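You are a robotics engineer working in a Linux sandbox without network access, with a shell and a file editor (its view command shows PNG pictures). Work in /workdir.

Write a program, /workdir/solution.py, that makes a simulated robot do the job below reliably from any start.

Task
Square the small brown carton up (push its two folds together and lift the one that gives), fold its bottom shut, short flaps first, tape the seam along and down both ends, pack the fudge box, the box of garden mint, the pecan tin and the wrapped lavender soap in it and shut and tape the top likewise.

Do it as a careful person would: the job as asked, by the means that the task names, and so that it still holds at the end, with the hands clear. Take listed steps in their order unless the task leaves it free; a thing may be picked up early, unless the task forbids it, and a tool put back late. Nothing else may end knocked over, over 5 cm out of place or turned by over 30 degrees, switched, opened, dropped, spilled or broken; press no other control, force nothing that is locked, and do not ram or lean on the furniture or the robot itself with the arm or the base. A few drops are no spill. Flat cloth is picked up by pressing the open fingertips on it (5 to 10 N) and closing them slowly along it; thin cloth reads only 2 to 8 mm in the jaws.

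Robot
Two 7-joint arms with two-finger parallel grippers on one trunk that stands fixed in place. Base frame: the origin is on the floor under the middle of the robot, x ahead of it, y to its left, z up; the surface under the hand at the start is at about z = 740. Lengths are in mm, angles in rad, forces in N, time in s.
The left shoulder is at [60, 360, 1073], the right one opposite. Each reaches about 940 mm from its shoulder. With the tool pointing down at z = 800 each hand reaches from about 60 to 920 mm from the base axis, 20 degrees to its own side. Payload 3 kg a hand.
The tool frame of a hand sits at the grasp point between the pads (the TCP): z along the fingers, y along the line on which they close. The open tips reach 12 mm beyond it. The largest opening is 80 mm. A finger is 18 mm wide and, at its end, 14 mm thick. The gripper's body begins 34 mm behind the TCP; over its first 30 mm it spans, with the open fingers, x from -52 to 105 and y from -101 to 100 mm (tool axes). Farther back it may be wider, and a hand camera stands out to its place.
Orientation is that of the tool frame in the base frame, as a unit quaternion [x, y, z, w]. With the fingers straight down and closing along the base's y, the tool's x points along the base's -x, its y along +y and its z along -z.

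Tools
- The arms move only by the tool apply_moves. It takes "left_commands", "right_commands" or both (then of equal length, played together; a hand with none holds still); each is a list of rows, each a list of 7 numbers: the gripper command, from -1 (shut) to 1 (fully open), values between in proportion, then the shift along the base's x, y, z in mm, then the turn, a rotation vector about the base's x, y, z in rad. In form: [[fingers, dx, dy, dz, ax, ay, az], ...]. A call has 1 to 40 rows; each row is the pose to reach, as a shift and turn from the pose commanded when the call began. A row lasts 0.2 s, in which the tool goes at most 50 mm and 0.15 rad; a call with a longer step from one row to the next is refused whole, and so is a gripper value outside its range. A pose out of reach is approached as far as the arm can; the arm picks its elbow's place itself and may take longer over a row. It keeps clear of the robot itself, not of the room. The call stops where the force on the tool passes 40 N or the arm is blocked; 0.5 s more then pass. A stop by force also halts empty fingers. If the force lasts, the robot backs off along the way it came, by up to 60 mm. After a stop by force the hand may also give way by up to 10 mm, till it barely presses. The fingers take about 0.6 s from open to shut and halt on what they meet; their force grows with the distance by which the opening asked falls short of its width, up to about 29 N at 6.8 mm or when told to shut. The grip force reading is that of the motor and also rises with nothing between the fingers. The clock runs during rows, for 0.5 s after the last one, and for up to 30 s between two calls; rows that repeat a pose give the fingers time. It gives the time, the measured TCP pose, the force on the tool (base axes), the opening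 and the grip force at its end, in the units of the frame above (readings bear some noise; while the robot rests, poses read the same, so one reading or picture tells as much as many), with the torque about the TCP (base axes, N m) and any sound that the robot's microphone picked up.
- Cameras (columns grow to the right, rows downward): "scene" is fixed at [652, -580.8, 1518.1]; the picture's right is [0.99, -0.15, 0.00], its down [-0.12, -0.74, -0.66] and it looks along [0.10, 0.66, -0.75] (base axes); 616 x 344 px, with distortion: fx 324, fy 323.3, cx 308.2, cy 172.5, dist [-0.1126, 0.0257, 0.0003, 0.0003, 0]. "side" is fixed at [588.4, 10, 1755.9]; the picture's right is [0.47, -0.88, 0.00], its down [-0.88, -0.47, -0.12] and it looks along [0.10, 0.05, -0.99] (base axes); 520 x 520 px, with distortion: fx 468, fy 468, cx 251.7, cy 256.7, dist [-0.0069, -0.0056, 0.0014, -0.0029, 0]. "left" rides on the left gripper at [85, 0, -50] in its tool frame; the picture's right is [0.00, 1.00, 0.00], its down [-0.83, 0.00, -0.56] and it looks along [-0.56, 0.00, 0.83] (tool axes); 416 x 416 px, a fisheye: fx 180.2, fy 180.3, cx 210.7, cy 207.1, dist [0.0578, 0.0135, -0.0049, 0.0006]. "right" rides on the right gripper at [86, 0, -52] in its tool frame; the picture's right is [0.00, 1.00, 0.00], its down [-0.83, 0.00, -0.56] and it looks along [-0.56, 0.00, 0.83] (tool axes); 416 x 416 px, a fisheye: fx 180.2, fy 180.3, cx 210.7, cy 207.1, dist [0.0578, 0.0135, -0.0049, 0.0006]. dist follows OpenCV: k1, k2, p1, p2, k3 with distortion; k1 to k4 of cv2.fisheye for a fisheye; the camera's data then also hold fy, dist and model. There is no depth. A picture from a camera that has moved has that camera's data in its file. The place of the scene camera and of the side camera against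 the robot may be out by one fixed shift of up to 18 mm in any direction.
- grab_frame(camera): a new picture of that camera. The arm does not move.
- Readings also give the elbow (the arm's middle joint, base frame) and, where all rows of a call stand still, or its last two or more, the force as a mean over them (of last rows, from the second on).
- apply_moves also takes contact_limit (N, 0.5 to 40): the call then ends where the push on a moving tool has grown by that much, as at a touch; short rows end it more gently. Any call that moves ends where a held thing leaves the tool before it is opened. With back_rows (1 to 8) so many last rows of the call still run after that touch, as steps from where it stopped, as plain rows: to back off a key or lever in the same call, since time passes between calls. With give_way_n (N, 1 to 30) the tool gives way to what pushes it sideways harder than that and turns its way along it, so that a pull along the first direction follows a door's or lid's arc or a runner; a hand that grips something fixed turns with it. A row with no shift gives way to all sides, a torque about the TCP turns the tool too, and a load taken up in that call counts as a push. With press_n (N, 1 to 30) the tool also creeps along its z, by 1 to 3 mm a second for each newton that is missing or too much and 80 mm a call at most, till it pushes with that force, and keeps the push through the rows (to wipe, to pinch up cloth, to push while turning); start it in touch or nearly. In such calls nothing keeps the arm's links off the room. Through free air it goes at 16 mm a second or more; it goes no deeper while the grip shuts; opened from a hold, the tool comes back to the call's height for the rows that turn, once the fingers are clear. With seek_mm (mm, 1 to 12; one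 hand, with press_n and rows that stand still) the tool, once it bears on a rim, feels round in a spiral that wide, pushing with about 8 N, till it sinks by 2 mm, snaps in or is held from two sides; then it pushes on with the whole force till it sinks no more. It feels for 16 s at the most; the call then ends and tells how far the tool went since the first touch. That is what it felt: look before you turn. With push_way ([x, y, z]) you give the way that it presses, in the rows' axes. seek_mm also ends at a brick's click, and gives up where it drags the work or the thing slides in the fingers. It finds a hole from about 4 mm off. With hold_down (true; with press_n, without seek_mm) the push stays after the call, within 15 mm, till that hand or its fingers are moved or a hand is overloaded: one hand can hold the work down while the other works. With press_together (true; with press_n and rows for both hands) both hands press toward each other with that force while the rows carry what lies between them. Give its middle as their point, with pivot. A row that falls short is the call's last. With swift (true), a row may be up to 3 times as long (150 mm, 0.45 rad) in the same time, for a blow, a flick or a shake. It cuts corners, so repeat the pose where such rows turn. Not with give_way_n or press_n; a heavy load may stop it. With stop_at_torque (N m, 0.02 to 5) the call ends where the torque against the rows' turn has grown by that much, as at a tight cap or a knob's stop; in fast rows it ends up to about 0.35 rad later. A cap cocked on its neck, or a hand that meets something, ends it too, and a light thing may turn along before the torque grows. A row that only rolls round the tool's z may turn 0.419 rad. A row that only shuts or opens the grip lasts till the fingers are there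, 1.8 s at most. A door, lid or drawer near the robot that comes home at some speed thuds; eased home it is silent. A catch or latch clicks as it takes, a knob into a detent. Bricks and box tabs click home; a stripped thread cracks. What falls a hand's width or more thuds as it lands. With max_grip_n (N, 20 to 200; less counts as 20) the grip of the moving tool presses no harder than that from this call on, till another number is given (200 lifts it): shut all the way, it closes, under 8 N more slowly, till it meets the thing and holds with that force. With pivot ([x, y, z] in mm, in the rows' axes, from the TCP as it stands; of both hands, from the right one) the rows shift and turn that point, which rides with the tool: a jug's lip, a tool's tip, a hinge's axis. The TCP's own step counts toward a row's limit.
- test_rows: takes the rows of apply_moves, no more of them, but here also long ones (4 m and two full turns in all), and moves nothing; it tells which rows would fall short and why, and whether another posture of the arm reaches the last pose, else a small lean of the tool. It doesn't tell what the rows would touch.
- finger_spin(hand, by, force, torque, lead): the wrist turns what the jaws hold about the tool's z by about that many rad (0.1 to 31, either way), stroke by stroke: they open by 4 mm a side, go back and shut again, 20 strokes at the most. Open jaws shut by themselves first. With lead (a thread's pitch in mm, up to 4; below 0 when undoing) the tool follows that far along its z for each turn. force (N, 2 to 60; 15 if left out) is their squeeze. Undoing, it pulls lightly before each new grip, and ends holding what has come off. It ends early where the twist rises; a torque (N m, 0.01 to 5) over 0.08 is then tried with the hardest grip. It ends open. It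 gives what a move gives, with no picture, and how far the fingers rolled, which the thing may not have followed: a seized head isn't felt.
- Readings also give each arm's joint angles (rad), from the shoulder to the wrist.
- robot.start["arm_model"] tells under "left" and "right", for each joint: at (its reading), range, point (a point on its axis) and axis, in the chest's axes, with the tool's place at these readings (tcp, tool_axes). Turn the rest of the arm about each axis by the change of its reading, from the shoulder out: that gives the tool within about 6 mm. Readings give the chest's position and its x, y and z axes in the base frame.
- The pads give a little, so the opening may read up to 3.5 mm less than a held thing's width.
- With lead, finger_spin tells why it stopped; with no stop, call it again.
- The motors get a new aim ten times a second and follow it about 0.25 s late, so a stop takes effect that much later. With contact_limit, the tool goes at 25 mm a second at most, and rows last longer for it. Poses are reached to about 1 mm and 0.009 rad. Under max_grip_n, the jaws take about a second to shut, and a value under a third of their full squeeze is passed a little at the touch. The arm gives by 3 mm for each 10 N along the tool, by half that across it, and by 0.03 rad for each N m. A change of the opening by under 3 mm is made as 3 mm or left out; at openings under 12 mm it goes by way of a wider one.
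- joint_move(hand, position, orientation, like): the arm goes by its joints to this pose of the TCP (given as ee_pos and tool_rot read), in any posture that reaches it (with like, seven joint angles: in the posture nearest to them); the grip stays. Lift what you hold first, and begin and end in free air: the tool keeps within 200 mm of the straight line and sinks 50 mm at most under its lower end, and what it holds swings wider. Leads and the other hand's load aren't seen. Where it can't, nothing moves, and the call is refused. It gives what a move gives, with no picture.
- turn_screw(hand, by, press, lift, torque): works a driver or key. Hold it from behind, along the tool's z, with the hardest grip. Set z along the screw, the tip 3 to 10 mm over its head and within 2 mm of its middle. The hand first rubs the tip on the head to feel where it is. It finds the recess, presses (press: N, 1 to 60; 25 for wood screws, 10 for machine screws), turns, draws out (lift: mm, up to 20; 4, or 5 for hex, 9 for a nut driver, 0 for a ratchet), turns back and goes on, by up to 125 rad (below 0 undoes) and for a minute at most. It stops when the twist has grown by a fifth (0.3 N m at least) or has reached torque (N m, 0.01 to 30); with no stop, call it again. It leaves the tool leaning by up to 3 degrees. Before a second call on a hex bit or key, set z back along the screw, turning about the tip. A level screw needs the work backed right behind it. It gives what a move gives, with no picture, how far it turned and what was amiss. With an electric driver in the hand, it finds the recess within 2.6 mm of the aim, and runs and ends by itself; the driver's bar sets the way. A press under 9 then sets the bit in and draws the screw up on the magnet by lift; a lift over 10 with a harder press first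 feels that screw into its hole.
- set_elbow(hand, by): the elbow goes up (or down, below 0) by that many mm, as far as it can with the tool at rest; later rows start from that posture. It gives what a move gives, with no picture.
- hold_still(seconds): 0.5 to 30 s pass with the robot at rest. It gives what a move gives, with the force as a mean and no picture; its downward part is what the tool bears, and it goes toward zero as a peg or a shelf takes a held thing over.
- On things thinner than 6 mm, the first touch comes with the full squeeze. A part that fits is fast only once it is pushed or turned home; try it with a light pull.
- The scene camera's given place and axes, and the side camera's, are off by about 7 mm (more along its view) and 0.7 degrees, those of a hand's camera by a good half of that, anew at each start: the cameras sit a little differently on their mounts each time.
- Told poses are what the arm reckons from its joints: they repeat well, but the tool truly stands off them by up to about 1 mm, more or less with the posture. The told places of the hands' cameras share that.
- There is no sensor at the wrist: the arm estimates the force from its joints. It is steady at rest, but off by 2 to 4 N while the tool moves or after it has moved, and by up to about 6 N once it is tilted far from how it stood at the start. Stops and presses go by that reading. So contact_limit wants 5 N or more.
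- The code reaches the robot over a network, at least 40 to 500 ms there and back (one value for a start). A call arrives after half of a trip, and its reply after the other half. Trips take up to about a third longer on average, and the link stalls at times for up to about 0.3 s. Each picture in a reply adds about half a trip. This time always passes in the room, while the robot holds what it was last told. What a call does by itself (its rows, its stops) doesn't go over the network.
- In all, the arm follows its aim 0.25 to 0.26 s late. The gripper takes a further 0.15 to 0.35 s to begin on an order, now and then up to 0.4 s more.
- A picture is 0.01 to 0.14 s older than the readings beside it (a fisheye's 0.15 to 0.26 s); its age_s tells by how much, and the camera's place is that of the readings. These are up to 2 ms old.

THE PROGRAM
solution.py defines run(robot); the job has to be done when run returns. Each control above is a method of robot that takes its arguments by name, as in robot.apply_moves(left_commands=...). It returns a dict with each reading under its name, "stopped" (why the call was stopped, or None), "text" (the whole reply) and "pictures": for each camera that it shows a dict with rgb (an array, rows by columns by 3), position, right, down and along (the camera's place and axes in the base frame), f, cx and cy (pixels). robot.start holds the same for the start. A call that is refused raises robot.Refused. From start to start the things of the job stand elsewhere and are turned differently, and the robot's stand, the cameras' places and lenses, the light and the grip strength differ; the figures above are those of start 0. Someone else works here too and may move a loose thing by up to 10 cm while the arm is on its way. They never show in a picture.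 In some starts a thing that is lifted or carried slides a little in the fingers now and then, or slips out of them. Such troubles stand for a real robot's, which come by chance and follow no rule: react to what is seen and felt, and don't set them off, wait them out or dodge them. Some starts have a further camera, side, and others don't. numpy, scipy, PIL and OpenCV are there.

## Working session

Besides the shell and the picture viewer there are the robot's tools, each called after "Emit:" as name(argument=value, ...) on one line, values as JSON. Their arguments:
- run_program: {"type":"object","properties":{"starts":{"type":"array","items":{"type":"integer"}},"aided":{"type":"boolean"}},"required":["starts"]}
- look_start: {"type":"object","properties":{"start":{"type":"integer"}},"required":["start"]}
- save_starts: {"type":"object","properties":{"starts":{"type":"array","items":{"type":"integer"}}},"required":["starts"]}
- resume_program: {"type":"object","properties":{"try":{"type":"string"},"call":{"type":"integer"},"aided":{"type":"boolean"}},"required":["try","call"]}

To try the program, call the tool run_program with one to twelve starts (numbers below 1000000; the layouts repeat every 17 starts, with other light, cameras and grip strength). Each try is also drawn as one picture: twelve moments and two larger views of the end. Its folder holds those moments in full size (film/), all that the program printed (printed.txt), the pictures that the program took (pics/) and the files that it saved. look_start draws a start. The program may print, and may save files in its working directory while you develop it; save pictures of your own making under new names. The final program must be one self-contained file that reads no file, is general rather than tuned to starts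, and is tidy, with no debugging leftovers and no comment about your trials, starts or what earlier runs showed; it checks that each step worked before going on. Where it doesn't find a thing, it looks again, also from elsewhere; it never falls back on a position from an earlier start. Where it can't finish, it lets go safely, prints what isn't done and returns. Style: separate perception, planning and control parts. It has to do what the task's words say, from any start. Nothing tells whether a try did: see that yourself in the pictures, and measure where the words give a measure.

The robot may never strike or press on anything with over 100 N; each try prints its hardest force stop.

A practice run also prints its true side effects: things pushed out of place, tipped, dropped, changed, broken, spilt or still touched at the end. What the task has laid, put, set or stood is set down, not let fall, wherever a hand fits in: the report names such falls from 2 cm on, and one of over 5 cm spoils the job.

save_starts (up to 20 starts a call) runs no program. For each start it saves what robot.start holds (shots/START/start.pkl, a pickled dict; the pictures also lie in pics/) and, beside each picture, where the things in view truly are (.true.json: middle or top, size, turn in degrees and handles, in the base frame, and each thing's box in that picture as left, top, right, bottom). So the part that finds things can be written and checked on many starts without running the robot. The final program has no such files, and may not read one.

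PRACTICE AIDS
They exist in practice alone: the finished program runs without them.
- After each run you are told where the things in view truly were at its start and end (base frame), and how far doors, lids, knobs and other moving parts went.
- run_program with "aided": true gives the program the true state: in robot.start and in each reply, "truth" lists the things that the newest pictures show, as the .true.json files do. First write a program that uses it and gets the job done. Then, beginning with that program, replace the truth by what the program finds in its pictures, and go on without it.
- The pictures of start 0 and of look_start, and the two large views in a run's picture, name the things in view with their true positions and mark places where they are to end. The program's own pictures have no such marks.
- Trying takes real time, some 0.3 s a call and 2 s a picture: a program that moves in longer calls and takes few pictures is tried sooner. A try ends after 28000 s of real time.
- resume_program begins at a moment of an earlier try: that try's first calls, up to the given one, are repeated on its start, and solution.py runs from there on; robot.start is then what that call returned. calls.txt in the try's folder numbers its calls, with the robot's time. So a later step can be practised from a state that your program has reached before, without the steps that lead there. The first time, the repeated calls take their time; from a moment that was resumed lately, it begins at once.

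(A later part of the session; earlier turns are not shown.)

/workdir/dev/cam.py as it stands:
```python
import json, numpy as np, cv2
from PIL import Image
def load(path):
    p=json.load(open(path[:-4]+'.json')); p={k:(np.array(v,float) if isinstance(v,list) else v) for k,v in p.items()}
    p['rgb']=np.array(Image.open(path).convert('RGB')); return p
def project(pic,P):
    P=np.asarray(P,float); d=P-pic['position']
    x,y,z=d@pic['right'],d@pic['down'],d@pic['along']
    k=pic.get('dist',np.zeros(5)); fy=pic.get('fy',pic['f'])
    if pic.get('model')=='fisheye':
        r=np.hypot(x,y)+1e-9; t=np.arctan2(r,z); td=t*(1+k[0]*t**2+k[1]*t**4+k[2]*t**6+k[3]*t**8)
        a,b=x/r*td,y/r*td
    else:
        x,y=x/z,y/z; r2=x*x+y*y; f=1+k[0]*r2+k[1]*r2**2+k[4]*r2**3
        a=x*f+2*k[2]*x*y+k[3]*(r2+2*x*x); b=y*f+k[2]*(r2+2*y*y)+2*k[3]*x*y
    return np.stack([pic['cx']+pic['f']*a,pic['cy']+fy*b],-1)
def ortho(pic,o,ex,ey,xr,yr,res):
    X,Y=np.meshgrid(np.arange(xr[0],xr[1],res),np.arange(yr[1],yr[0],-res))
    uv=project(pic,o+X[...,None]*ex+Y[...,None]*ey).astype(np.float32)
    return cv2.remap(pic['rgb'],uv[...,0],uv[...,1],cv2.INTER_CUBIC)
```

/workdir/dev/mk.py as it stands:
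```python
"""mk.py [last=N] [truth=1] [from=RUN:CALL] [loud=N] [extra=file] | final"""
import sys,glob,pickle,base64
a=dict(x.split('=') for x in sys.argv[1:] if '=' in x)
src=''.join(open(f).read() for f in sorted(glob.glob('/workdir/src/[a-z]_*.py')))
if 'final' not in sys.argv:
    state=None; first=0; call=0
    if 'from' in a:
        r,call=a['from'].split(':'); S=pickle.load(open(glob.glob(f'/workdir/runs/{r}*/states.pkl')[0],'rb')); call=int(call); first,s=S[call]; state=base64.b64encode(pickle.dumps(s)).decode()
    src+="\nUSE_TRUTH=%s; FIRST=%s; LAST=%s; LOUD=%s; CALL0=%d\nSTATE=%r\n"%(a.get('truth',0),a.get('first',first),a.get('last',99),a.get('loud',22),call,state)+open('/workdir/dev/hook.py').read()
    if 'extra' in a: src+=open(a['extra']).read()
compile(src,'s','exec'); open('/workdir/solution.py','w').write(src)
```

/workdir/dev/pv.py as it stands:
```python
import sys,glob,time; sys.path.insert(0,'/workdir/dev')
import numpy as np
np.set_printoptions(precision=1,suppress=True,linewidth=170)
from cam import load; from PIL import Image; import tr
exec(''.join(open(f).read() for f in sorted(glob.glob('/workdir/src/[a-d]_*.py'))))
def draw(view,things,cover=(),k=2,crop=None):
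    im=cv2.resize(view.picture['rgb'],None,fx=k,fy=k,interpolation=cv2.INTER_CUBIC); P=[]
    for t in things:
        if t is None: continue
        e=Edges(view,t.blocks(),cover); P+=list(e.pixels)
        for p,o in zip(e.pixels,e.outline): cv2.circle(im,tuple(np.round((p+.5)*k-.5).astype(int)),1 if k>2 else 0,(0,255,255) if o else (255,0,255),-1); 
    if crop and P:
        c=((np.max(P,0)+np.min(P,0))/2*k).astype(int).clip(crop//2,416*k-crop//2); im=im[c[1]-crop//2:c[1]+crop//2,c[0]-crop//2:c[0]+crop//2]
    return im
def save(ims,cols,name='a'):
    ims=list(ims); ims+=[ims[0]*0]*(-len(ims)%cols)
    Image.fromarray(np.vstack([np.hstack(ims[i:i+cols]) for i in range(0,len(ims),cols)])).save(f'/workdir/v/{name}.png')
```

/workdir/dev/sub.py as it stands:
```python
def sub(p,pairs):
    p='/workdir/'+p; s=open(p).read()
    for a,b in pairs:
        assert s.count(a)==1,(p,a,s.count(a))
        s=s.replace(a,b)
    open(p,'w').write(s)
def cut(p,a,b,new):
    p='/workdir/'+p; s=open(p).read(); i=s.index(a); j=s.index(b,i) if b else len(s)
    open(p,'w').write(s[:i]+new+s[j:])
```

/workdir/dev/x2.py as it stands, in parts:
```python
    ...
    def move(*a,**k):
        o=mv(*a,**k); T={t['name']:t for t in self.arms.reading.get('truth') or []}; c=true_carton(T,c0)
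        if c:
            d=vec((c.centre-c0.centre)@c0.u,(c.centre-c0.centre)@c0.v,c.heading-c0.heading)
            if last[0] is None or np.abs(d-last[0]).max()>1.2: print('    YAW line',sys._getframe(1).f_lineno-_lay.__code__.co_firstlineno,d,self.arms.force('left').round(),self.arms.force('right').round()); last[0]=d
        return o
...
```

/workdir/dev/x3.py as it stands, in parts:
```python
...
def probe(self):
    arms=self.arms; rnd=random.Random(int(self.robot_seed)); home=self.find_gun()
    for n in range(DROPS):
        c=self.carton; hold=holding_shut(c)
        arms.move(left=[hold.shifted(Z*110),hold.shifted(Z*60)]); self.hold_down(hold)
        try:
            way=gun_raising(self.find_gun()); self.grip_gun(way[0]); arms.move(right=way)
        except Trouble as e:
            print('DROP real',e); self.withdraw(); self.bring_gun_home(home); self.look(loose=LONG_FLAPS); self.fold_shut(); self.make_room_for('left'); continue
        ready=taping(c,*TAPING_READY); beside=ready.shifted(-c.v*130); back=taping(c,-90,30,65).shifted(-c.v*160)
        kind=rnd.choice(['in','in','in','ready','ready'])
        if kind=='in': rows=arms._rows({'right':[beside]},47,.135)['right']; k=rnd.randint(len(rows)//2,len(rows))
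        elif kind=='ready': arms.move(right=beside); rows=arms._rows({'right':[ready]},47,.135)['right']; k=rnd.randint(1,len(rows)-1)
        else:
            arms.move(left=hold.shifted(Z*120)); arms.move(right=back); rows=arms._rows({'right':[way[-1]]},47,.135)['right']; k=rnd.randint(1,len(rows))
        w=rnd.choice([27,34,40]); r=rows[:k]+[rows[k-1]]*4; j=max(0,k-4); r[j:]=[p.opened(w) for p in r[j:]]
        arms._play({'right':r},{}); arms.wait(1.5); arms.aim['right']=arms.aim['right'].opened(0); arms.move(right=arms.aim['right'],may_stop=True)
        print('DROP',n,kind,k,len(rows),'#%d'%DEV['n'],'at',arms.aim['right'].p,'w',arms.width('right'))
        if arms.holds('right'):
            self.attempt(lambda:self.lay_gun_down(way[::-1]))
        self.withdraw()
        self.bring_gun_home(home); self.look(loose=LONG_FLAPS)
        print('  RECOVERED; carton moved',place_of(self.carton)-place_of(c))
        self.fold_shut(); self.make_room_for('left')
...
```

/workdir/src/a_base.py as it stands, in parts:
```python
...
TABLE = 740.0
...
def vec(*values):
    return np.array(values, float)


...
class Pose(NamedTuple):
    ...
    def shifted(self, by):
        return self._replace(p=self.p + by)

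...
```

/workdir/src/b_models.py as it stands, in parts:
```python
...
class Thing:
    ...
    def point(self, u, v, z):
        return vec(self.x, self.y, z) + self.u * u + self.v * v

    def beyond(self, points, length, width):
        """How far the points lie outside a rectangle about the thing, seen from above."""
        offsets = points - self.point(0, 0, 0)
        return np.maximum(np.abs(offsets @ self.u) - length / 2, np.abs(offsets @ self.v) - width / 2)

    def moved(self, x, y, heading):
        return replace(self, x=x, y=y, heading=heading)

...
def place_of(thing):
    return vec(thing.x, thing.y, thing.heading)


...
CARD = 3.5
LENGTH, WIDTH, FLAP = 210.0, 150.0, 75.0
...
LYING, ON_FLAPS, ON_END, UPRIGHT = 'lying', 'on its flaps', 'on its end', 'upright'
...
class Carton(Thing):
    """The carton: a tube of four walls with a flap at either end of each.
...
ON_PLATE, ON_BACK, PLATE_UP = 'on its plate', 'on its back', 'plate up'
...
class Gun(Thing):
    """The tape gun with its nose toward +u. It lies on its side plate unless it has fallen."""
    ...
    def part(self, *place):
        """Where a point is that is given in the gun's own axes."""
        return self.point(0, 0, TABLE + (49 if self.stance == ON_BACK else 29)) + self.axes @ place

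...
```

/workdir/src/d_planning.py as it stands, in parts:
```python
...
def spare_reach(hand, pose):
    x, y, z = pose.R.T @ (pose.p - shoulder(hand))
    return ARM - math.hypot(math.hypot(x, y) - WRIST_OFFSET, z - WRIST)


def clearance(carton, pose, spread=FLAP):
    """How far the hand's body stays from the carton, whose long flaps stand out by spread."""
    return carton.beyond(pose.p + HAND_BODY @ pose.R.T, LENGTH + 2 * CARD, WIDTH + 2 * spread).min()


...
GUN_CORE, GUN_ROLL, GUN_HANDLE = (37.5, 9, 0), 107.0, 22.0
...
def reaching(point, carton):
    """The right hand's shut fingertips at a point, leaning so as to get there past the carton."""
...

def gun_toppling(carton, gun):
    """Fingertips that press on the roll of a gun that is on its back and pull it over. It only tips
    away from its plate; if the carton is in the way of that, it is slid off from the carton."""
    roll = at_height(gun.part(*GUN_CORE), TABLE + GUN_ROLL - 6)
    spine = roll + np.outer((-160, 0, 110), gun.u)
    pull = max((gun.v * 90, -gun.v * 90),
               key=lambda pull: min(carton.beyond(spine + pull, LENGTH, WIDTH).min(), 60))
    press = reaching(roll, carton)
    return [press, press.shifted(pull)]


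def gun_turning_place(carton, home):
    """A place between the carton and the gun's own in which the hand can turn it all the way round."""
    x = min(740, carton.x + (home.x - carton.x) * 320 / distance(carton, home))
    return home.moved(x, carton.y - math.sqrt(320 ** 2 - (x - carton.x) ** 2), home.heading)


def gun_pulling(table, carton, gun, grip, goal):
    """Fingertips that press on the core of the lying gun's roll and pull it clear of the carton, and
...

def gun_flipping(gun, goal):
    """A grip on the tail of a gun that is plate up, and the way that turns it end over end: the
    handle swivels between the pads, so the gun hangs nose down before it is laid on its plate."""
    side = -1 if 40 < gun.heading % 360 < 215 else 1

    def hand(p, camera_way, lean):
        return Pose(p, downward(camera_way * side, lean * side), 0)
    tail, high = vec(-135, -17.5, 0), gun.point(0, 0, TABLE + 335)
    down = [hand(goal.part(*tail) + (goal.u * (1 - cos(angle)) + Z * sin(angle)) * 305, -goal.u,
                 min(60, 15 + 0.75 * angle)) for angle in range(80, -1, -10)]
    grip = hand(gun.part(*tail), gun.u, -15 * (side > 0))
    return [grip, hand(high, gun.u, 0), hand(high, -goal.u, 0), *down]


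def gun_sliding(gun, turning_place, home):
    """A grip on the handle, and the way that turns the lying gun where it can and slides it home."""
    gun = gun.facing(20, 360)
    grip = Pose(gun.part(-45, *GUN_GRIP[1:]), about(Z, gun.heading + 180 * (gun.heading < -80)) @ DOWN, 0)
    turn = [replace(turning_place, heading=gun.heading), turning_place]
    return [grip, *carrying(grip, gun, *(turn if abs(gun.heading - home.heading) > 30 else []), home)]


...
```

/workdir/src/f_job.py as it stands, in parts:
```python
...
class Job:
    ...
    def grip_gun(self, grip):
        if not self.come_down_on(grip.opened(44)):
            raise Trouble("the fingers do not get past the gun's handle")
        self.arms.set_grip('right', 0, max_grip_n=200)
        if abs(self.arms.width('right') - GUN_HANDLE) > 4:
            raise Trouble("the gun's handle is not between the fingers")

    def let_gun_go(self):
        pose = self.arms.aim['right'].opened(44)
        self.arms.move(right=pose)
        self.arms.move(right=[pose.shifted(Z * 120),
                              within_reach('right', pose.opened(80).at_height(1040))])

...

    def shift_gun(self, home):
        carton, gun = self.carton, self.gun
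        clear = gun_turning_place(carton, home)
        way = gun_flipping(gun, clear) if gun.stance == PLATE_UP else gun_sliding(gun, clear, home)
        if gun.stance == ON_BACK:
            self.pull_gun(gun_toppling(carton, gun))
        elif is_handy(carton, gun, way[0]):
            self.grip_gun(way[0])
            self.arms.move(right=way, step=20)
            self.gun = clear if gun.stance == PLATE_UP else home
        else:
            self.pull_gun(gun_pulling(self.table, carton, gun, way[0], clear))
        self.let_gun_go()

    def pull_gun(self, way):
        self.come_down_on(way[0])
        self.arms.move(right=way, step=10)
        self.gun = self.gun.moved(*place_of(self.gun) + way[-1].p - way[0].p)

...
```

Emit:
run_program(starts=[52,54,56,63,64,60], aided=true)

```text
start 52: the program ran to its end; ended at 445 s after 215 calls; force stops 1, the hardest at 40 N; side effects: none; picture: runs/099_start52/film.png
truly, at the start (base frame, mm): small brown carton middle [771.0, -168.0, 742.0], turned -99.0 degrees; fudge box middle [731.0, 179.0, 760.0], turned -87.0 degrees; small brown carton inside top [727.0, -161.0, 818.0], turned -99.0 degrees; box of garden mint middle [831.0, 184.0, 764.0], turned -87.0 degrees; pecan tin middle [736.0, 82.0, 763.0], turned -87.0 degrees; wrapped lavender soap middle [831.0, 87.0, 757.0], turned -87.0 degrees; lid middle [750.0, 510.0, 1010.0], turned 90.0 degrees; water bottle middle [750.0, 510.0, 906.0], turned 90.0 degrees; fish oil capsule middle [470.0, 513.0, 810.0], turned 2.0 degrees; wooden gift tray middle [783.0, 137.0, 745.0], turned -87.0 degrees; pill dish middle [470.0, 530.0, 810.0], turned 0.0 degrees; fish oil capsule middle [470.0, 533.0, 810.0], turned 2.0 degrees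; small brown carton back bottom flap middle [660.0, -302.0, 751.0], turned to 0.0 degrees (shut 90.0, open 0.0); fish oil capsule middle [470.0, 553.0, 810.0], turned 2.0 degrees; small brown carton front bottom flap middle [683.0, -154.0, 742.0], turned to 0.0 degrees (shut 90.0, open 0.0); small brown carton left bottom flap middle [692.0, -125.0, 748.0], turned to 0.0 degrees (shut 90.0, open 0.0)
truly, at the end (base frame, mm): small brown carton middle [650.0, -242.0, 866.0], turned -21.0 degrees; fudge box middle [731.0, 179.0, 760.0], turned -87.0 degrees; small brown carton inside top [677.0, -171.0, 911.0], turned -21.0 degrees; box of garden mint middle [831.0, 184.0, 764.0], turned -87.0 degrees; pecan tin middle [736.0, 82.0, 763.0], turned -87.0 degrees; wrapped lavender soap middle [831.0, 87.0, 757.0], turned -87.0 degrees; small brown carton front bottom flap middle [661.0, -214.0, 940.0], turned to 53.0 degrees (shut 90.0, open 0.0); small brown carton left bottom flap middle [615.0, -149.0, 913.0], turned to 90.9 degrees (shut 90.0, open 0.0); small brown carton back bottom flap middle [700.0, -130.0, 940.0], turned to 53.3 degrees (shut 90.0, open 0.0); small brown carton left wall middle [580.0, -134.0, 866.0], turned to 87.4 degrees (shut 90.0, open 0.0); small brown carton right bottom flap middle [745.0, -195.0, 913.0], turned to 90.3 degrees (shut 90.0, open 0.0); lid middle [750.0, 510.0, 1010.0], turned 90.0 degrees; small brown carton back wall middle [711.0, -101.0, 866.0], turned to 92.6 degrees (shut 90.0, open 0.0); small brown carton right wall middle [780.0, -210.0, 866.0], turned to 87.4 degrees (shut 90.0, open 0.0); small brown carton left top flap middle [580.0, -134.0, 782.0], turned to 0.0 degrees (shut 90.0, open 0.0); small brown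 carton front top flap middle [650.0, -242.0, 778.0], turned to 0.8 degrees (shut 90.0, open 0.0)
truly, parts that move: small brown carton back bottom flap turns from 90 (shut) to 0 (open) degrees: 0 at the start, -2.7 to 90.3 on the way, 53.3 at the end; small brown carton front bottom flap turns from 90 (shut) to 0 (open) degrees: 0 at the start, -2.5 to 90.1 on the way, 53 at the end; small brown carton left bottom flap turns from 90 (shut) to 0 (open) degrees: 0 at the start, 0 to 150.4 on the way, 90.9 at the end; small brown carton back wall turns from 90 (shut) to 0 (open) degrees: 178 at the start, 45 to 178 on the way, 92.6 at the end; small brown carton left wall turns from 90 (shut) to 0 (open) degrees: 2 at the start, 2 to 135 on the way, 87.4 at the end; small brown carton back top flap turns from 90 (shut) to 0 (open) degrees: 0 at the start, 0 to 3.2 on the way, 0.7 at the end; small brown carton left top flap turns from 90 (shut) to 0 (open) degrees: 0 at the start, 0 to 0 on the way, 0 at the end; small brown carton front top flap turns from 90 (shut) to 0 (open) degrees: 0 at the start, 0 to 1.4 on the way, 0.8 at the end

start 54: the program ran to its end; ended at 742 s after 342 calls; force stops 0; side effects: none; picture: runs/099_start54/film.png
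truly, at the start (base frame, mm): small brown carton middle [635.0, -11.0, 742.0], turned -65.0 degrees; fudge box middle [609.0, 297.0, 760.0], turned -78.0 degrees; small brown carton inside top [595.0, -30.0, 818.0], turned -65.0 degrees; box of garden mint middle [706.0, 318.0, 764.0], turned -78.0 degrees; pecan tin middle [629.0, 202.0, 763.0], turned -78.0 degrees; wrapped lavender soap middle [722.0, 222.0, 757.0], turned -78.0 degrees; small brown carton back bottom flap middle [619.0, -184.0, 751.0], turned to 0.0 degrees (shut 90.0, open 0.0); small brown carton back wall middle [699.0, -146.0, 751.0], turned to 178.0 degrees (shut 90.0, open 0.0); small brown carton back top flap middle [780.0, -108.0, 751.0], turned to 0.0 degrees (shut 90.0, open 0.0); blue tape gun middle [706.0, -380.0, 769.0], turned 8.0 degrees; small brown carton front bottom flap middle [555.0, -49.0, 742.0], turned to 0.0 degrees (shut 90.0, open 0.0); small brown carton left bottom flap middle [545.0, -20.0, 748.0], turned to 0.0 degrees (shut 90.0, open 0.0); lid middle [700.0, 610.0, 1010.0], turned 90.0 degrees; small brown carton left wall middle [622.0, 16.0, 748.0], turned to 2.0 degrees (shut 90.0, open 0.0); fish oil capsule middle [420.0, 613.0, 810.0], turned 2.0 degrees; small brown carton front top flap middle [715.0, 27.0, 742.0], turned to 0.0 degrees (shut 90.0, open 0.0)
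truly, at the end (base frame, mm): small brown carton middle [596.0, -178.0, 866.0], turned -18.0 degrees; fudge box middle [609.0, 297.0, 760.0], turned -78.0 degrees; small brown carton inside top [620.0, -105.0, 911.0], turned -18.0 degrees; box of garden mint middle [706.0, 318.0, 764.0], turned -78.0 degrees; pecan tin middle [629.0, 202.0, 763.0], turned -78.0 degrees; wrapped lavender soap middle [722.0, 222.0, 757.0], turned -78.0 degrees; small brown carton front bottom flap middle [606.0, -149.0, 940.0], turned to 53.3 degrees (shut 90.0, open 0.0); small brown carton right bottom flap middle [689.0, -126.0, 913.0], turned to 90.7 degrees (shut 90.0, open 0.0); small brown carton back bottom flap middle [641.0, -63.0, 940.0], turned to 53.3 degrees (shut 90.0, open 0.0); small brown carton left bottom flap middle [558.0, -86.0, 913.0], turned to 91.0 degrees (shut 90.0, open 0.0); small brown carton back wall middle [650.0, -34.0, 866.0], turned to 92.6 degrees (shut 90.0, open 0.0); small brown carton left wall middle [522.0, -72.0, 866.0], turned to 87.4 degrees (shut 90.0, open 0.0); lid middle [700.0, 610.0, 1010.0], turned 90.0 degrees; wooden gift tray middle [667.0, 263.0, 745.0], turned -78.0 degrees; small brown carton front top flap middle [596.0, -177.0, 778.0], turned to 1.1 degrees (shut 90.0, open 0.0)
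truly, parts that move: small brown carton back bottom flap turns from 90 (shut) to 0 (open) degrees: 0 at the start, -6 to 90.3 on the way, 53.3 at the end; small brown carton back wall turns from 90 (shut) to 0 (open) degrees: 178 at the start, 45 to 178 on the way, 92.6 at the end; small brown carton back top flap turns from 90 (shut) to 0 (open) degrees: 0 at the start, 0 to 1.3 on the way, 0.6 at the end; small brown carton front bottom flap turns from 90 (shut) to 0 (open) degrees: 0 at the start, -5.8 to 90.3 on the way, 53.3 at the end; small brown carton left bottom flap turns from 90 (shut) to 0 (open) degrees: 0 at the start, 0 to 150.3 on the way, 91 at the end; small brown carton left wall turns from 90 (shut) to 0 (open) degrees: 2 at the start, 2 to 135 on the way, 87.4 at the end; small brown carton front top flap turns from 90 (shut) to 0 (open) degrees: 0 at the start, 0 to 1.7 on the way, 1.1 at the end; small brown carton left top flap turns from 90 (shut) to 0 (open) degrees: 0 at the start, 0 to 0 on the way, 0 at the end

start 56: the program ran to its end; ended at 584 s after 290 calls; force stops 0; side effects: none; picture: runs/099_start56/film.png
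truly, at the start (base frame, mm): small brown carton middle [612.0, -3.0, 742.0], turned -59.0 degrees; fudge box middle [712.0, 317.0, 760.0], turned 138.0 degrees; small brown carton inside top [573.0, -26.0, 818.0], turned -59.0 degrees; box of garden mint middle [644.0, 243.0, 764.0], turned 138.0 degrees; pecan tin middle [640.0, 382.0, 763.0], turned 138.0 degrees; wrapped lavender soap middle [576.0, 312.0, 757.0], turned 138.0 degrees; small brown carton front bottom flap middle [535.0, -48.0, 742.0], turned to 0.0 degrees (shut 90.0, open 0.0); small brown carton back bottom flap middle [612.0, -177.0, 751.0], turned to 0.0 degrees (shut 90.0, open 0.0); small brown carton left bottom flap middle [523.0, -20.0, 748.0], turned to 0.0 degrees (shut 90.0, open 0.0); small brown carton right bottom flap middle [631.0, -201.0, 744.0], turned to -0.0 degrees (shut 90.0, open 0.0); lid middle [650.0, 660.0, 1010.0], turned 90.0 degrees; small brown carton back wall middle [688.0, -131.0, 751.0], turned to 178.0 degrees (shut 90.0, open 0.0); small brown carton left wall middle [596.0, 23.0, 748.0], turned to 2.0 degrees (shut 90.0, open 0.0); small brown carton right wall middle [704.0, -158.0, 744.0], turned to 2.0 degrees (shut 90.0, open 0.0); wooden gift tray middle [645.0, 310.0, 745.0], turned 138.0 degrees; water bottle middle [650.0, 660.0, 906.0], turned 90.0 degrees
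truly, at the end (base frame, mm): small brown carton middle [589.0, -152.0, 866.0], turned -20.0 degrees; fudge box middle [712.0, 317.0, 760.0], turned 138.0 degrees; small brown carton inside top [616.0, -80.0, 911.0], turned -20.0 degrees; box of garden mint middle [644.0, 243.0, 764.0], turned 138.0 degrees; pecan tin middle [640.0, 382.0, 763.0], turned 138.0 degrees; wrapped lavender soap middle [576.0, 312.0, 757.0], turned 138.0 degrees; small brown carton back bottom flap middle [638.0, -39.0, 940.0], turned to 53.3 degrees (shut 90.0, open 0.0); small brown carton left bottom flap middle [554.0, -59.0, 913.0], turned to 90.7 degrees (shut 90.0, open 0.0); small brown carton front bottom flap middle [600.0, -123.0, 940.0], turned to 53.3 degrees (shut 90.0, open 0.0); small brown carton back wall middle [649.0, -10.0, 866.0], turned to 92.6 degrees (shut 90.0, open 0.0); small brown carton left wall middle [519.0, -44.0, 866.0], turned to 87.4 degrees (shut 90.0, open 0.0); small brown carton right bottom flap middle [684.0, -104.0, 913.0], turned to 90.9 degrees (shut 90.0, open 0.0); small brown carton right wall middle [719.0, -118.0, 866.0], turned to 87.4 degrees (shut 90.0, open 0.0); small brown carton left top flap middle [519.0, -44.0, 782.0], turned to 0.0 degrees (shut 90.0, open 0.0); small brown carton back top flap middle [649.0, -11.0, 778.0], turned to 0.7 degrees (shut 90.0, open 0.0); blue tape gun middle [696.0, -357.0, 769.0], turned 2.0 degrees
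truly, parts that move: small brown carton front bottom flap turns from 90 (shut) to 0 (open) degrees: 0 at the start, -4.7 to 90.3 on the way, 53.3 at the end; small brown carton back bottom flap turns from 90 (shut) to 0 (open) degrees: 0 at the start, -5.2 to 90.3 on the way, 53.3 at the end; small brown carton left bottom flap turns from 90 (shut) to 0 (open) degrees: 0 at the start, 0 to 150 on the way, 90.7 at the end; small brown carton right bottom flap turns from 90 (shut) to 0 (open) degrees: -0 at the start, -0 to 150.4 on the way, 90.9 at the end; small brown carton back wall turns from 90 (shut) to 0 (open) degrees: 178 at the start, 45 to 178 on the way, 92.6 at the end; small brown carton left wall turns from 90 (shut) to 0 (open) degrees: 2 at the start, 2 to 135 on the way, 87.4 at the end; small brown carton right wall turns from 90 (shut) to 0 (open) degrees: 2 at the start, 2 to 135 on the way, 87.4 at the end; small brown carton left top flap turns from 90 (shut) to 0 (open) degrees: 0 at the start, 0 to 0 on the way, 0 at the end

start 63: the program ran to its end; ended at 426 s after 190 calls; force stops 0; side effects: none; picture: runs/099_start63/film.png
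truly, at the start (base frame, mm): small brown carton middle [733.0, -117.0, 742.0], turned -74.0 degrees; fudge box middle [725.0, 216.0, 760.0], turned -117.0 degrees; small brown carton inside top [690.0, -130.0, 818.0], turned -74.0 degrees; box of garden mint middle [814.0, 170.0, 764.0], turned -117.0 degrees; pecan tin middle [681.0, 130.0, 763.0], turned -117.0 degrees; wrapped lavender soap middle [765.0, 86.0, 757.0], turned -117.0 degrees; small brown carton front bottom flap middle [647.0, -142.0, 742.0], turned to 0.0 degrees (shut 90.0, open 0.0); small brown carton left bottom flap middle [643.0, -112.0, 748.0], turned to 0.0 degrees (shut 90.0, open 0.0); small brown carton back bottom flap middle [688.0, -286.0, 751.0], turned to 0.0 degrees (shut 90.0, open 0.0); lid middle [800.0, 510.0, 1010.0], turned 90.0 degrees; small brown carton left wall middle [725.0, -88.0, 748.0], turned to 2.0 degrees (shut 90.0, open 0.0); small brown carton back wall middle [774.0, -262.0, 751.0], turned to 178.0 degrees (shut 90.0, open 0.0); wooden gift tray middle [749.0, 153.0, 745.0], turned -117.0 degrees; fish oil capsule middle [520.0, 513.0, 810.0], turned 2.0 degrees; water bottle middle [800.0, 510.0, 906.0], turned 90.0 degrees; small brown carton left top flap middle [806.0, -65.0, 748.0], turned to 0.0 degrees (shut 90.0, open 0.0)
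truly, at the end (base frame, mm): small brown carton middle [663.0, -223.0, 866.0], turned -21.0 degrees; fudge box middle [725.0, 216.0, 760.0], turned -117.0 degrees; small brown carton inside top [691.0, -151.0, 911.0], turned -21.0 degrees; box of garden mint middle [814.0, 170.0, 764.0], turned -117.0 degrees; pecan tin middle [681.0, 130.0, 763.0], turned -117.0 degrees; wrapped lavender soap middle [765.0, 86.0, 757.0], turned -117.0 degrees; small brown carton right bottom flap middle [759.0, -176.0, 913.0], turned to 90.6 degrees (shut 90.0, open 0.0); small brown carton right wall middle [794.0, -192.0, 866.0], turned to 87.4 degrees (shut 90.0, open 0.0); blue tape gun middle [1028.0, -383.0, 769.0], turned 127.0 degrees; small brown carton front bottom flap middle [674.0, -195.0, 940.0], turned to 52.8 degrees (shut 90.0, open 0.0); small brown carton back bottom flap middle [714.0, -111.0, 940.0], turned to 53.2 degrees (shut 90.0, open 0.0); carton leaflet middle [1174.0, -206.0, 873.0], turned -87.0 degrees; small brown carton right top flap middle [793.0, -192.0, 782.0], turned to 0.4 degrees (shut 90.0, open 0.0); small brown carton back wall middle [725.0, -82.0, 866.0], turned to 92.6 degrees (shut 90.0, open 0.0); small brown carton left bottom flap middle [630.0, -129.0, 913.0], turned to 90.4 degrees (shut 90.0, open 0.0); small brown carton front top flap middle [663.0, -223.0, 778.0], turned to 0.4 degrees (shut 90.0, open 0.0)
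truly, parts that move: small brown carton front bottom flap turns from 90 (shut) to 0 (open) degrees: 0 at the start, -1.5 to 89.7 on the way, 52.8 at the end; small brown carton left bottom flap turns from 90 (shut) to 0 (open) degrees: 0 at the start, 0 to 149.4 on the way, 90.4 at the end; small brown carton back bottom flap turns from 90 (shut) to 0 (open) degrees: 0 at the start, -1.5 to 90.3 on the way, 53.2 at the end; small brown carton left wall turns from 90 (shut) to 0 (open) degrees: 2 at the start, 2 to 135 on the way, 87.4 at the end; small brown carton back wall turns from 90 (shut) to 0 (open) degrees: 178 at the start, 45 to 178 on the way, 92.6 at the end; small brown carton left top flap turns from 90 (shut) to 0 (open) degrees: 0 at the start, 0 to 0 on the way, 0 at the end; small brown carton front top flap turns from 90 (shut) to 0 (open) degrees: 0 at the start, 0 to 1.4 on the way, 0.4 at the end; small brown carton back top flap turns from 90 (shut) to 0 (open) degrees: 0 at the start, 0 to 1.3 on the way, 0.9 at the end

start 64: the program ran to its end; ended at 438 s after 216 calls; force stops 0; side effects: none; picture: runs/099_start64/film.png
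truly, at the start (base frame, mm): small brown carton middle [739.0, -126.0, 742.0], turned -118.0 degrees; fudge box middle [572.0, 120.0, 760.0], turned -10.0 degrees; small brown carton inside top [700.0, -105.0, 818.0], turned -118.0 degrees; box of garden mint middle [590.0, 218.0, 764.0], turned -10.0 degrees; pecan tin middle [667.0, 102.0, 763.0], turned -10.0 degrees; wrapped lavender soap middle [684.0, 196.0, 757.0], turned -10.0 degrees; small brown carton back wall middle [670.0, -259.0, 751.0], turned to 178.0 degrees (shut 90.0, open 0.0); small brown carton back bottom flap middle [591.0, -217.0, 751.0], turned to 0.0 degrees (shut 90.0, open 0.0); small brown carton back top flap middle [748.0, -300.0, 751.0], turned to 0.0 degrees (shut 90.0, open 0.0); wooden gift tray middle [625.0, 161.0, 745.0], turned -10.0 degrees; small brown carton front bottom flap middle [660.0, -85.0, 742.0], turned to 0.0 degrees (shut 90.0, open 0.0); lid middle [700.0, 510.0, 1010.0], turned 90.0 degrees; small brown carton left wall middle [753.0, -99.0, 748.0], turned to 2.0 degrees (shut 90.0, open 0.0); small brown carton left bottom flap middle [678.0, -60.0, 748.0], turned to 0.0 degrees (shut 90.0, open 0.0); blue tape gun middle [732.0, -529.0, 769.0], turned 4.0 degrees; small brown carton front top flap middle [818.0, -167.0, 742.0], turned to 0.0 degrees (shut 90.0, open 0.0)
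truly, at the end (base frame, mm): small brown carton middle [598.0, -224.0, 866.0], turned -20.0 degrees; fudge box middle [572.0, 120.0, 760.0], turned -10.0 degrees; small brown carton inside top [625.0, -152.0, 911.0], turned -20.0 degrees; box of garden mint middle [590.0, 218.0, 764.0], turned -10.0 degrees; pecan tin middle [667.0, 102.0, 763.0], turned -10.0 degrees; wrapped lavender soap middle [684.0, 196.0, 757.0], turned -10.0 degrees; small brown carton front bottom flap middle [609.0, -195.0, 940.0], turned to 53.3 degrees (shut 90.0, open 0.0); small brown carton left bottom flap middle [563.0, -130.0, 913.0], turned to 90.7 degrees (shut 90.0, open 0.0); small brown carton back bottom flap middle [647.0, -111.0, 940.0], turned to 53.3 degrees (shut 90.0, open 0.0); lid middle [700.0, 510.0, 1010.0], turned 90.0 degrees; small brown carton right bottom flap middle [693.0, -175.0, 913.0], turned to 90.9 degrees (shut 90.0, open 0.0); small brown carton left wall middle [527.0, -116.0, 866.0], turned to 87.4 degrees (shut 90.0, open 0.0); small brown carton back wall middle [657.0, -82.0, 866.0], turned to 92.6 degrees (shut 90.0, open 0.0); small brown carton right wall middle [728.0, -190.0, 866.0], turned to 87.4 degrees (shut 90.0, open 0.0); water bottle middle [700.0, 510.0, 906.0], turned 90.0 degrees; small brown carton front top flap middle [598.0, -223.0, 778.0], turned to 1.7 degrees (shut 90.0, open 0.0)
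truly, parts that move: small brown carton back wall turns from 90 (shut) to 0 (open) degrees: 178 at the start, 45 to 178 on the way, 92.6 at the end; small brown carton back bottom flap turns from 90 (shut) to 0 (open) degrees: 0 at the start, -4 to 90.3 on the way, 53.3 at the end; small brown carton back top flap turns from 90 (shut) to 0 (open) degrees: 0 at the start, -0.5 to 0.7 on the way, 0.2 at the end; small brown carton front bottom flap turns from 90 (shut) to 0 (open) degrees: 0 at the start, -3.1 to 90.3 on the way, 53.3 at the end; small brown carton left wall turns from 90 (shut) to 0 (open) degrees: 2 at the start, 2 to 135 on the way, 87.4 at the end; small brown carton left bottom flap turns from 90 (shut) to 0 (open) degrees: 0 at the start, 0 to 149.9 on the way, 90.7 at the end; small brown carton front top flap turns from 90 (shut) to 0 (open) degrees: 0 at the start, 0 to 1.7 on the way, 1.7 at the end; small brown carton left top flap turns from 90 (shut) to 0 (open) degrees: 0 at the start, 0 to 0 on the way, 0 at the end

start 60: the program ran to its end; ended at 274 s after 121 calls; force stops 0; side effects: cp gun on the floor; picture: runs/099_start60/film.png
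truly, at the start (base frame, mm): fudge box middle [717.0, 283.0, 760.0], turned 157.0 degrees; small brown carton inside top [643.0, -39.0, 818.0], turned -103.0 degrees; box of garden mint middle [678.0, 191.0, 764.0], turned 157.0 degrees; pecan tin middle [628.0, 321.0, 763.0], turned 157.0 degrees; wrapped lavender soap middle [591.0, 234.0, 757.0], turned 157.0 degrees; small brown carton back wall middle [652.0, -195.0, 751.0], turned to 178.0 degrees (shut 90.0, open 0.0); small brown carton back bottom flap middle [566.0, -174.0, 751.0], turned to 0.0 degrees (shut 90.0, open 0.0); small brown carton back top flap middle [739.0, -215.0, 751.0], turned to 0.0 degrees (shut 90.0, open 0.0); small brown carton front bottom flap middle [600.0, -28.0, 742.0], turned to 0.0 degrees (shut 90.0, open 0.0); small brown carton left wall middle [693.0, -19.0, 748.0], turned to 2.0 degrees (shut 90.0, open 0.0); small brown carton front top flap middle [773.0, -69.0, 742.0], turned to 0.0 degrees (shut 90.0, open 0.0); small brown carton left bottom flap middle [611.0, 0.0, 748.0], turned to 0.0 degrees (shut 90.0, open 0.0); small brown carton left top flap middle [776.0, -39.0, 748.0], turned to 0.0 degrees (shut 90.0, open 0.0); blue tape gun middle [720.0, -474.0, 769.0], turned 27.0 degrees; wooden gift tray middle [656.0, 255.0, 745.0], turned 157.0 degrees; lid middle [700.0, 610.0, 1010.0], turned 90.0 degrees
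truly, at the end (base frame, mm): small brown carton middle [600.0, -182.0, 866.0], turned -20.0 degrees; fudge box middle [717.0, 283.0, 760.0], turned 157.0 degrees; small brown carton inside top [626.0, -110.0, 911.0], turned -20.0 degrees; box of garden mint middle [678.0, 191.0, 764.0], turned 157.0 degrees; pecan tin middle [628.0, 321.0, 763.0], turned 157.0 degrees; wrapped lavender soap middle [591.0, 234.0, 757.0], turned 157.0 degrees; small brown carton front bottom flap middle [611.0, -153.0, 940.0], turned to 53.2 degrees (shut 90.0, open 0.0); small brown carton left bottom flap middle [564.0, -89.0, 913.0], turned to 90.6 degrees (shut 90.0, open 0.0); small brown carton back bottom flap middle [648.0, -69.0, 940.0], turned to 53.3 degrees (shut 90.0, open 0.0); small brown carton right bottom flap middle [694.0, -133.0, 913.0], turned to 90.8 degrees (shut 90.0, open 0.0); small brown carton left wall middle [529.0, -74.0, 866.0], turned to 87.4 degrees (shut 90.0, open 0.0); small brown carton right wall middle [730.0, -148.0, 866.0], turned to 87.4 degrees (shut 90.0, open 0.0); small brown carton back wall middle [659.0, -40.0, 866.0], turned to 92.6 degrees (shut 90.0, open 0.0); lid middle [700.0, 610.0, 1010.0], turned 90.0 degrees; small brown carton front top flap middle [600.0, -181.0, 778.0], turned to 1.4 degrees (shut 90.0, open 0.0)
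truly, parts that move: small brown carton back wall turns from 90 (shut) to 0 (open) degrees: 178 at the start, 45 to 178 on the way, 92.6 at the end; small brown carton back bottom flap turns from 90 (shut) to 0 (open) degrees: 0 at the start, -3.9 to 90.3 on the way, 53.3 at the end; small brown carton back top flap turns from 90 (shut) to 0 (open) degrees: 0 at the start, -0.1 to 1.2 on the way, 0.7 at the end; small brown carton front bottom flap turns from 90 (shut) to 0 (open) degrees: 0 at the start, -4.6 to 90.3 on the way, 53.2 at the end; small brown carton left wall turns from 90 (shut) to 0 (open) degrees: 2 at the start, 2 to 135 on the way, 87.4 at the end; small brown carton front top flap turns from 90 (shut) to 0 (open) degrees: 0 at the start, 0 to 1.8 on the way, 1.4 at the end; small brown carton left bottom flap turns from 90 (shut) to 0 (open) degrees: 0 at the start, 0 to 149.7 on the way, 90.6 at the end; small brown carton left top flap turns from 90 (shut) to 0 (open) degrees: 0 at the start, 0 to 0 on the way, 0 at the end
```

```bash
cd /workdir; for d in runs/099_*; do echo "== $d"; grep -E 'DROP|shift|RECOV|anew|FAIL|Error|== end' $d/printed.txt | cut -c1-130; if grep -q FAIL $d/printed.txt; then grep -E '^  gun' $d/printed.txt | tail -2 | cut -c1-130; fi; done
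```

```text
== runs/099_start52
DROP 0 ready 1 3 #103 at [ 862.9 -329.5 1030.6] w 22.0
  RECOVERED; carton moved [-0.9 -1.6 -0.4]
DROP 1 in 6 8 #135 at [ 812.6 -426.  1013.5] w 0.0
   shift on its back [ 771.1 -409.9  163.5] beyond 117
   shift on its back [ 744.4 -484.5  166.9] beyond 199
   shift on its back [ 727.  -558.   165.2] beyond 272
   shift on its back [ 709.4 -634.1  164.9] beyond 350
   shift on its back [ 689.3 -712.7  163.1] beyond 429
Starting the step anew: stopped in row 1 (right hand): the force on the tool passed its limit at 40 N (the readings are from after
FAILED the tape gun is not to be seen
  gun #210 None err None ([665.0, -794.0, 781.0], [643.0, 919.0], 90)
  gun #212 None err None ([665.0, -794.0, 781.0], [643.0, 919.0], 90)
== runs/099_start54
DROP 0 in 8 8 #97 at [ 796.8 -308.3 1030.6] w 0.0
   shift on its back [ 733.9 -298.8 -185.9] beyond 75
   shift plate up [ 713.3 -352.6 -180.2] beyond 127
   shift plate up [ 631.2 -395.2 -174. ] beyond 199
   shift on its plate [ 714.6 -417.9    8.9] beyond 158
  RECOVERED; carton moved [-0.1 -0.3  0.3]
DROP 1 in 6 8 #179 at [ 766.9 -330.8 1013.5] w 0.0
   shift on its back [ 738.3 -322.6  159.8] beyond 87
   shift plate up [ 704.3 -386.7  162.6] beyond 151
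   shift on its plate [ 711.2 -419.3    8.5] beyond 161
  RECOVERED; carton moved [-0.4 -0.7 -0.1]
DROP real stopped in row 9 (right hand): the held thing left the tool; the commanded pose is now the measured one
   shift on its plate [ 686.4 -407.3   -4.7] beyond 165
DROP 3 ready 2 3 #290 at [ 826.7 -226.3 1030.6] w 0.0
   shift on its back [ 986.9 -265.1  170.7] beyond 247
FAILED the tape gun is not to be seen from close by
  gun #337 None err None ([977.0, -332.0, 789.0], [676.0, 903.0], 90)
  gun #339 (969,-334,-175) a0.63 err [-8.4 -2.3  0.9] ('', [676.0, 903.0], 90)
== runs/099_start56
DROP 0 in 5 8 #107 at [ 744.3 -312.9 1004.9] w 0.0
   shift plate up [ 624.1 -354.   169.1] beyond 178
   shift on its plate [ 702.5 -385.4    5.7] beyond 160
  RECOVERED; carton moved [-0.4  0.4 -0.4]
DROP 1 in 5 8 #168 at [ 743.  -312.3 1004.9] w 27.2
  RECOVERED; carton moved [ 0.6  0.2 -0.1]
DROP 2 in 5 8 #202 at [ 742.9 -311.6 1004.9] w 27.2
  RECOVERED; carton moved [-0.9  0.2 -0.2]
DROP 3 ready 2 3 #237 at [ 816.2 -196.7 1030.6] w 22.0
  RECOVERED; carton moved [ 0.2 -0.2 -0. ]
DROP 4 in 4 8 #271 at [ 728.2 -325.6  996.3] w 33.2
  RECOVERED; carton moved [ 0.2  1.  -0.1]
== end #290 t584
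== runs/099_start60
DROP 0 ready 1 3 #98 at [ 814.1 -266.6 1030.6] w 22.0
Starting the step anew: stopped in row 10 (right hand): the held thing left the tool; the commanded pose is now the measured one.
FAILED the tape gun is not to be seen
  gun #116 None err None ([782.0, -266.0, 873.0], [707.0, 1039.0], 88)
  gun #118 None err None ([782.0, -266.0, 873.0], [707.0, 1039.0], 88)
== runs/099_start63
DROP 0 ready 1 3 #105 at [ 879.2 -309.7 1030.6] w 0.0
   shift on its plate [1027.  -385.8  127.1] beyond 249
Starting the step anew: a hand could not reach its place.
   shift on its plate [1027.  -386.1  127.1] beyond 249
Starting the step anew: a hand could not reach its place.
   shift on its plate [1027.5 -385.8  127.7] beyond 249
Starting the step anew: a hand could not reach its place.
   shift on its plate [1026.3 -385.9  127.3] beyond 248
Starting the step anew: a hand could not reach its place.
   shift on its plate [1027.1 -385.8  127.2] beyond 249
Starting the step anew: a hand could not reach its place.
   shift on its plate [1026.7 -386.1  127.4] beyond 249
Starting the step anew: a hand could not reach its place.
   shift on its plate [1027.1 -386.   127.1] beyond 249
Starting the step anew: a hand could not reach its place.
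FAILED the tape gun does not get back to its place
  gun #172 (1027,-386,127) a0.86 err [-1.3 -3.1  0.4] ('', [740.0, 798.0], 0)
  gun #182 (1027,-386,127) a0.86 err [-0.9 -3.   0.1] ('', [740.0, 798.0], 0)
== runs/099_start64
DROP 0 in 4 8 #96 at [ 747.3 -447.   996.3] w 40.3
   shift on its back [ 732.7 -542.6    3.5] beyond 242
   shift on its back [ 725.8 -465.9   -0.6] beyond 175
   shift on its back [ 728.5 -388.6   -4.4] beyond 109
   shift on its back [ 736.9 -310.6   -4.7] beyond 90
   shift on its plate [ 733.5 -372.5  -14.3] beyond 107
   shift on its plate [ 758.7 -450.2  -15. ] beyond 158
  RECOVERED; carton moved [-0.6 -1.2  0.2]
DROP 1 ready 2 3 #197 at [ 825.4 -266.5 1030.6] w 0.0
FAILED the tape gun is not to be seen
  gun #211 None err None ([803.0, -183.0, 789.0], [676.0, 903.0], 90)
  gun #213 None err None ([803.0, -183.0, 789.0], [676.0, 903.0], 90)
```

```bash
cd /workdir; ls runs/096_start64; grep -n "def gun_toppling" -A14 runs/096_start64/solution.py; grep -n "ON_BACK:" -A8 runs/096_start64/solution.py | tail -14
```

```text
calls.txt
film
film.png
looks.pkl
pics
printed.txt
solution.py
states.pkl
1165:def gun_toppling(gun):
1166-    """A push at the roll of a gun that is on its back, which lays it on its plate."""
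1167-    return [reaching(gun.point(30, across, TABLE + 85)) for across in (80, -30)]
1168-
1169-
1170-def gun_turning_place(carton, home):
1171-    x, y, _ = carton.point(0, 0, 0) + unit(home.point(0, 0, 0) - carton.point(0, 0, 0)) * 320
1172-    return home.moved(x, y, home.heading)
1173-
1174-
1175-def gun_pulling(gun, goal):
1176-    """Fingertips that press on the roll's core and pull the lying gun to the goal."""
1177-    core = at_height(gun.part(37.5, 9, 0), TABLE + 58 - 5)
1178-    return [reaching(core), reaching(goal.point(0, 0, core[2]))]
1179-
692-    gun = fit(search(views, Gun(near[0], near[1], 0), span, 10, range(-180, 180, 10)), (12, 12))
693-    if merit(gun) > 0.6:
694-        return gun
695-    handle = search(views, Handle(near[0], near[1], 0), np.add(span, 100), 8, range(-90, 90, 10))
--
1912:        if gun.stance == ON_BACK:
1913-            start, end = gun_toppling(gun)
1914-            self.come_down_on(start)
1915-            arms.move(right=end, step=10)
1916-        elif min(distance(gun, clear), distance(gun, home)) > 80:
1917-            start, end = gun_pulling(gun, clear)
1918-            self.come_down_on(start)
1919-            arms.move(right=[start, end], step=10)
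1920-            self.gun = clear
```

```bash
cd /workdir/dev; cat > p.py <<'E'
from sub import *
cut('src/d_planning.py','def gun_toppling','def gun_turning_place','''def gun_toppling(carton, gun):
    """A push at the roll of a gun that is on its back, which lays it on its plate."""
    start = reaching(gun.point(30, 75, TABLE + 85), carton)
    return [start, start.shifted(-gun.v * 105)]


''')
cut('src/d_planning.py','def gun_pulling','def gun_flipping','''def gun_pulling(table, carton, gun, held, goal):
    """Fingertips that press on the gun's roll and pull it clear of the carton, and on till the
    point where it is to be held is at the goal, or as near to it as the table's edge allows."""
    top = gun.part(*GUN_CORE) + Z * (GUN_ROLL / 2 - 13 if gun.stance == ON_BACK else 24.5)
    press = reaching(top, carton)
    x, y, _ = place_of(goal) - held
    pull = vec(max(x, table.edge + 70 - top[0]), y, 0)
    return [press, press.shifted(Y * min(y, 0)), press.shifted(pull)]


def is_handy(carton, gun, poses):
    """Whether the right hand can get at the gun in these poses without upsetting the carton."""
    return (carton.beyond(gun.part(0, 0, 0), LENGTH, WIDTH) > 150
            and all(clearance(carton, pose, CARD) > 20 and spare_reach('right', pose) > 10
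                    for pose in poses))


''')
cut('src/f_job.py','    def shift_gun','    def pull_gun','''    def shift_gun(self, home):
        carton, gun = self.carton, self.gun
        clear = gun_turning_place(carton, home)
        way = {ON_BACK: gun_toppling(carton, gun), PLATE_UP: gun_flipping(gun, clear),
               ON_PLATE: gun_sliding(gun, clear, home)}[gun.stance]
        if not is_handy(carton, gun, way if gun.stance == ON_BACK else way[:1]):
            held = gun.part(*GUN_CORE) if gun.stance == ON_BACK else way[0].p
            self.push_gun(gun_pulling(self.table, carton, gun, held, clear))
        elif gun.stance == ON_BACK:
            self.push_gun(way)
        else:
            self.grip_gun(way[0])
            self.arms.move(right=way, step=20)
            self.gun = clear if gun.stance == PLATE_UP else home
        self.let_gun_go()

''')
sub('src/f_job.py',[("def pull_gun","def push_gun")])
E
python p.py; cd /workdir/dev; cat > t.py <<'E'
from pv import *
g=Gun(0,0,0,ON_BACK); print(g.part(*GUN_CORE), g.part(*GUN_CORE)[2]+GUN_ROLL/2-13-TABLE)
E
python t.py
```

```text
[ 38.3   0.  793.4] 93.86852178763945
```

```bash
cd /workdir/dev; cat > p.py <<'E'
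from sub import *
cut('src/d_planning.py','def gun_pulling','def is_handy','''def gun_pulling(table, carton, gun, held, goal):
    """Fingertips that press on the gun's roll and pull it clear of the carton, and on till neither its
    middle nor the point to be held lies beyond the goal, as far as the table's edge allows."""
    top = gun.part(*GUN_CORE) + Z * ((GUN_ROLL / 2 if gun.stance == ON_BACK else 29) - 4.5)
    press = reaching(top, carton)
    x, y, _ = place_of(goal) - np.maximum(held, place_of(gun))
    pull = vec(max(x, table.edge + 70 - top[0]), y, 0)
    return [press, press.shifted(Y * min(y, 0)), press.shifted(pull)]


''')
E
python p.py; cat > t.py <<'E'
from pv import *
import random
class T: pass
rnd=random.Random(1); bad={}; tot={}
for edge,cx,cy,hx,hy,hh in ((452,620,-110,700,-380,8),(556,680,-170,780,-520,10),(600,685,-160,839,-500,15),(504,629,-150,730,-527,4),(452,620,-110,640,-333,-10),(552,677,-110,760,-440,20)):
    t=T(); t.edge=edge; c=Carton(cx,cy,-20,ON_FLAPS,88); home=Gun(hx,hy,hh); clear=gun_turning_place(c,home)
    for st in (ON_BACK,PLATE_UP,ON_PLATE):
        for h in range(-180,180,15):
            g=Gun(800,-330,h,st)
            for k in range(3):
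                way={ON_BACK:gun_toppling(c,g),PLATE_UP:gun_flipping(g,clear),ON_PLATE:gun_sliding(g,clear,home)}[st]
                ok=is_handy(c,g,way if st==ON_BACK else way[:1])
                if ok: break
                w=gun_pulling(t,c,g,g.part(*GUN_CORE) if st==ON_BACK else way[0].p,clear); g=g.moved(*place_of(g)+w[-1].p-w[0].p)
            if not ok: print(edge,hx,st,h,place_of(g),'beyond %.0f'%c.beyond(g.part(0,0,0),LENGTH,WIDTH),[(round(clearance(c,p,CARD)),round(spare_reach('right',p))) for p in way[:2]])
E
python t.py
```

```text
600 839 plate up -180 [ 707.4 -475.2 -180. ] beyond 214 [(100, 2), (108, 107)]
600 839 plate up -165 [ 708.5 -493.2 -165. ] beyond 230 [(92, 4), (132, 103)]
600 839 plate up -135 [ 702.8 -558.1 -135. ] beyond 293 [(88, 3), (229, 93)]
600 839 plate up 165 [ 703.8 -475.2  165. ] beyond 215 [(124, 8), (109, 111)]
```

```bash
cd /workdir; sed -i 's/table.edge + 70 - top\[0\]/table.edge + 58 - top[0]/' src/d_planning.py; cd dev; python t.py; cd ..; python - <<'E'
s=open('/workdir/dev/x3.py').read()
s=s.replace("['in','in','in','ready','ready']","['in']").replace("[27,34,40]","[34,40]").replace("DROPS=5","DROPS=4")
open('/workdir/dev/x3.py','w').write(s)
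E
python dev/mk.py last=4 extra=dev/x3.py
```

```text
(no output)
```

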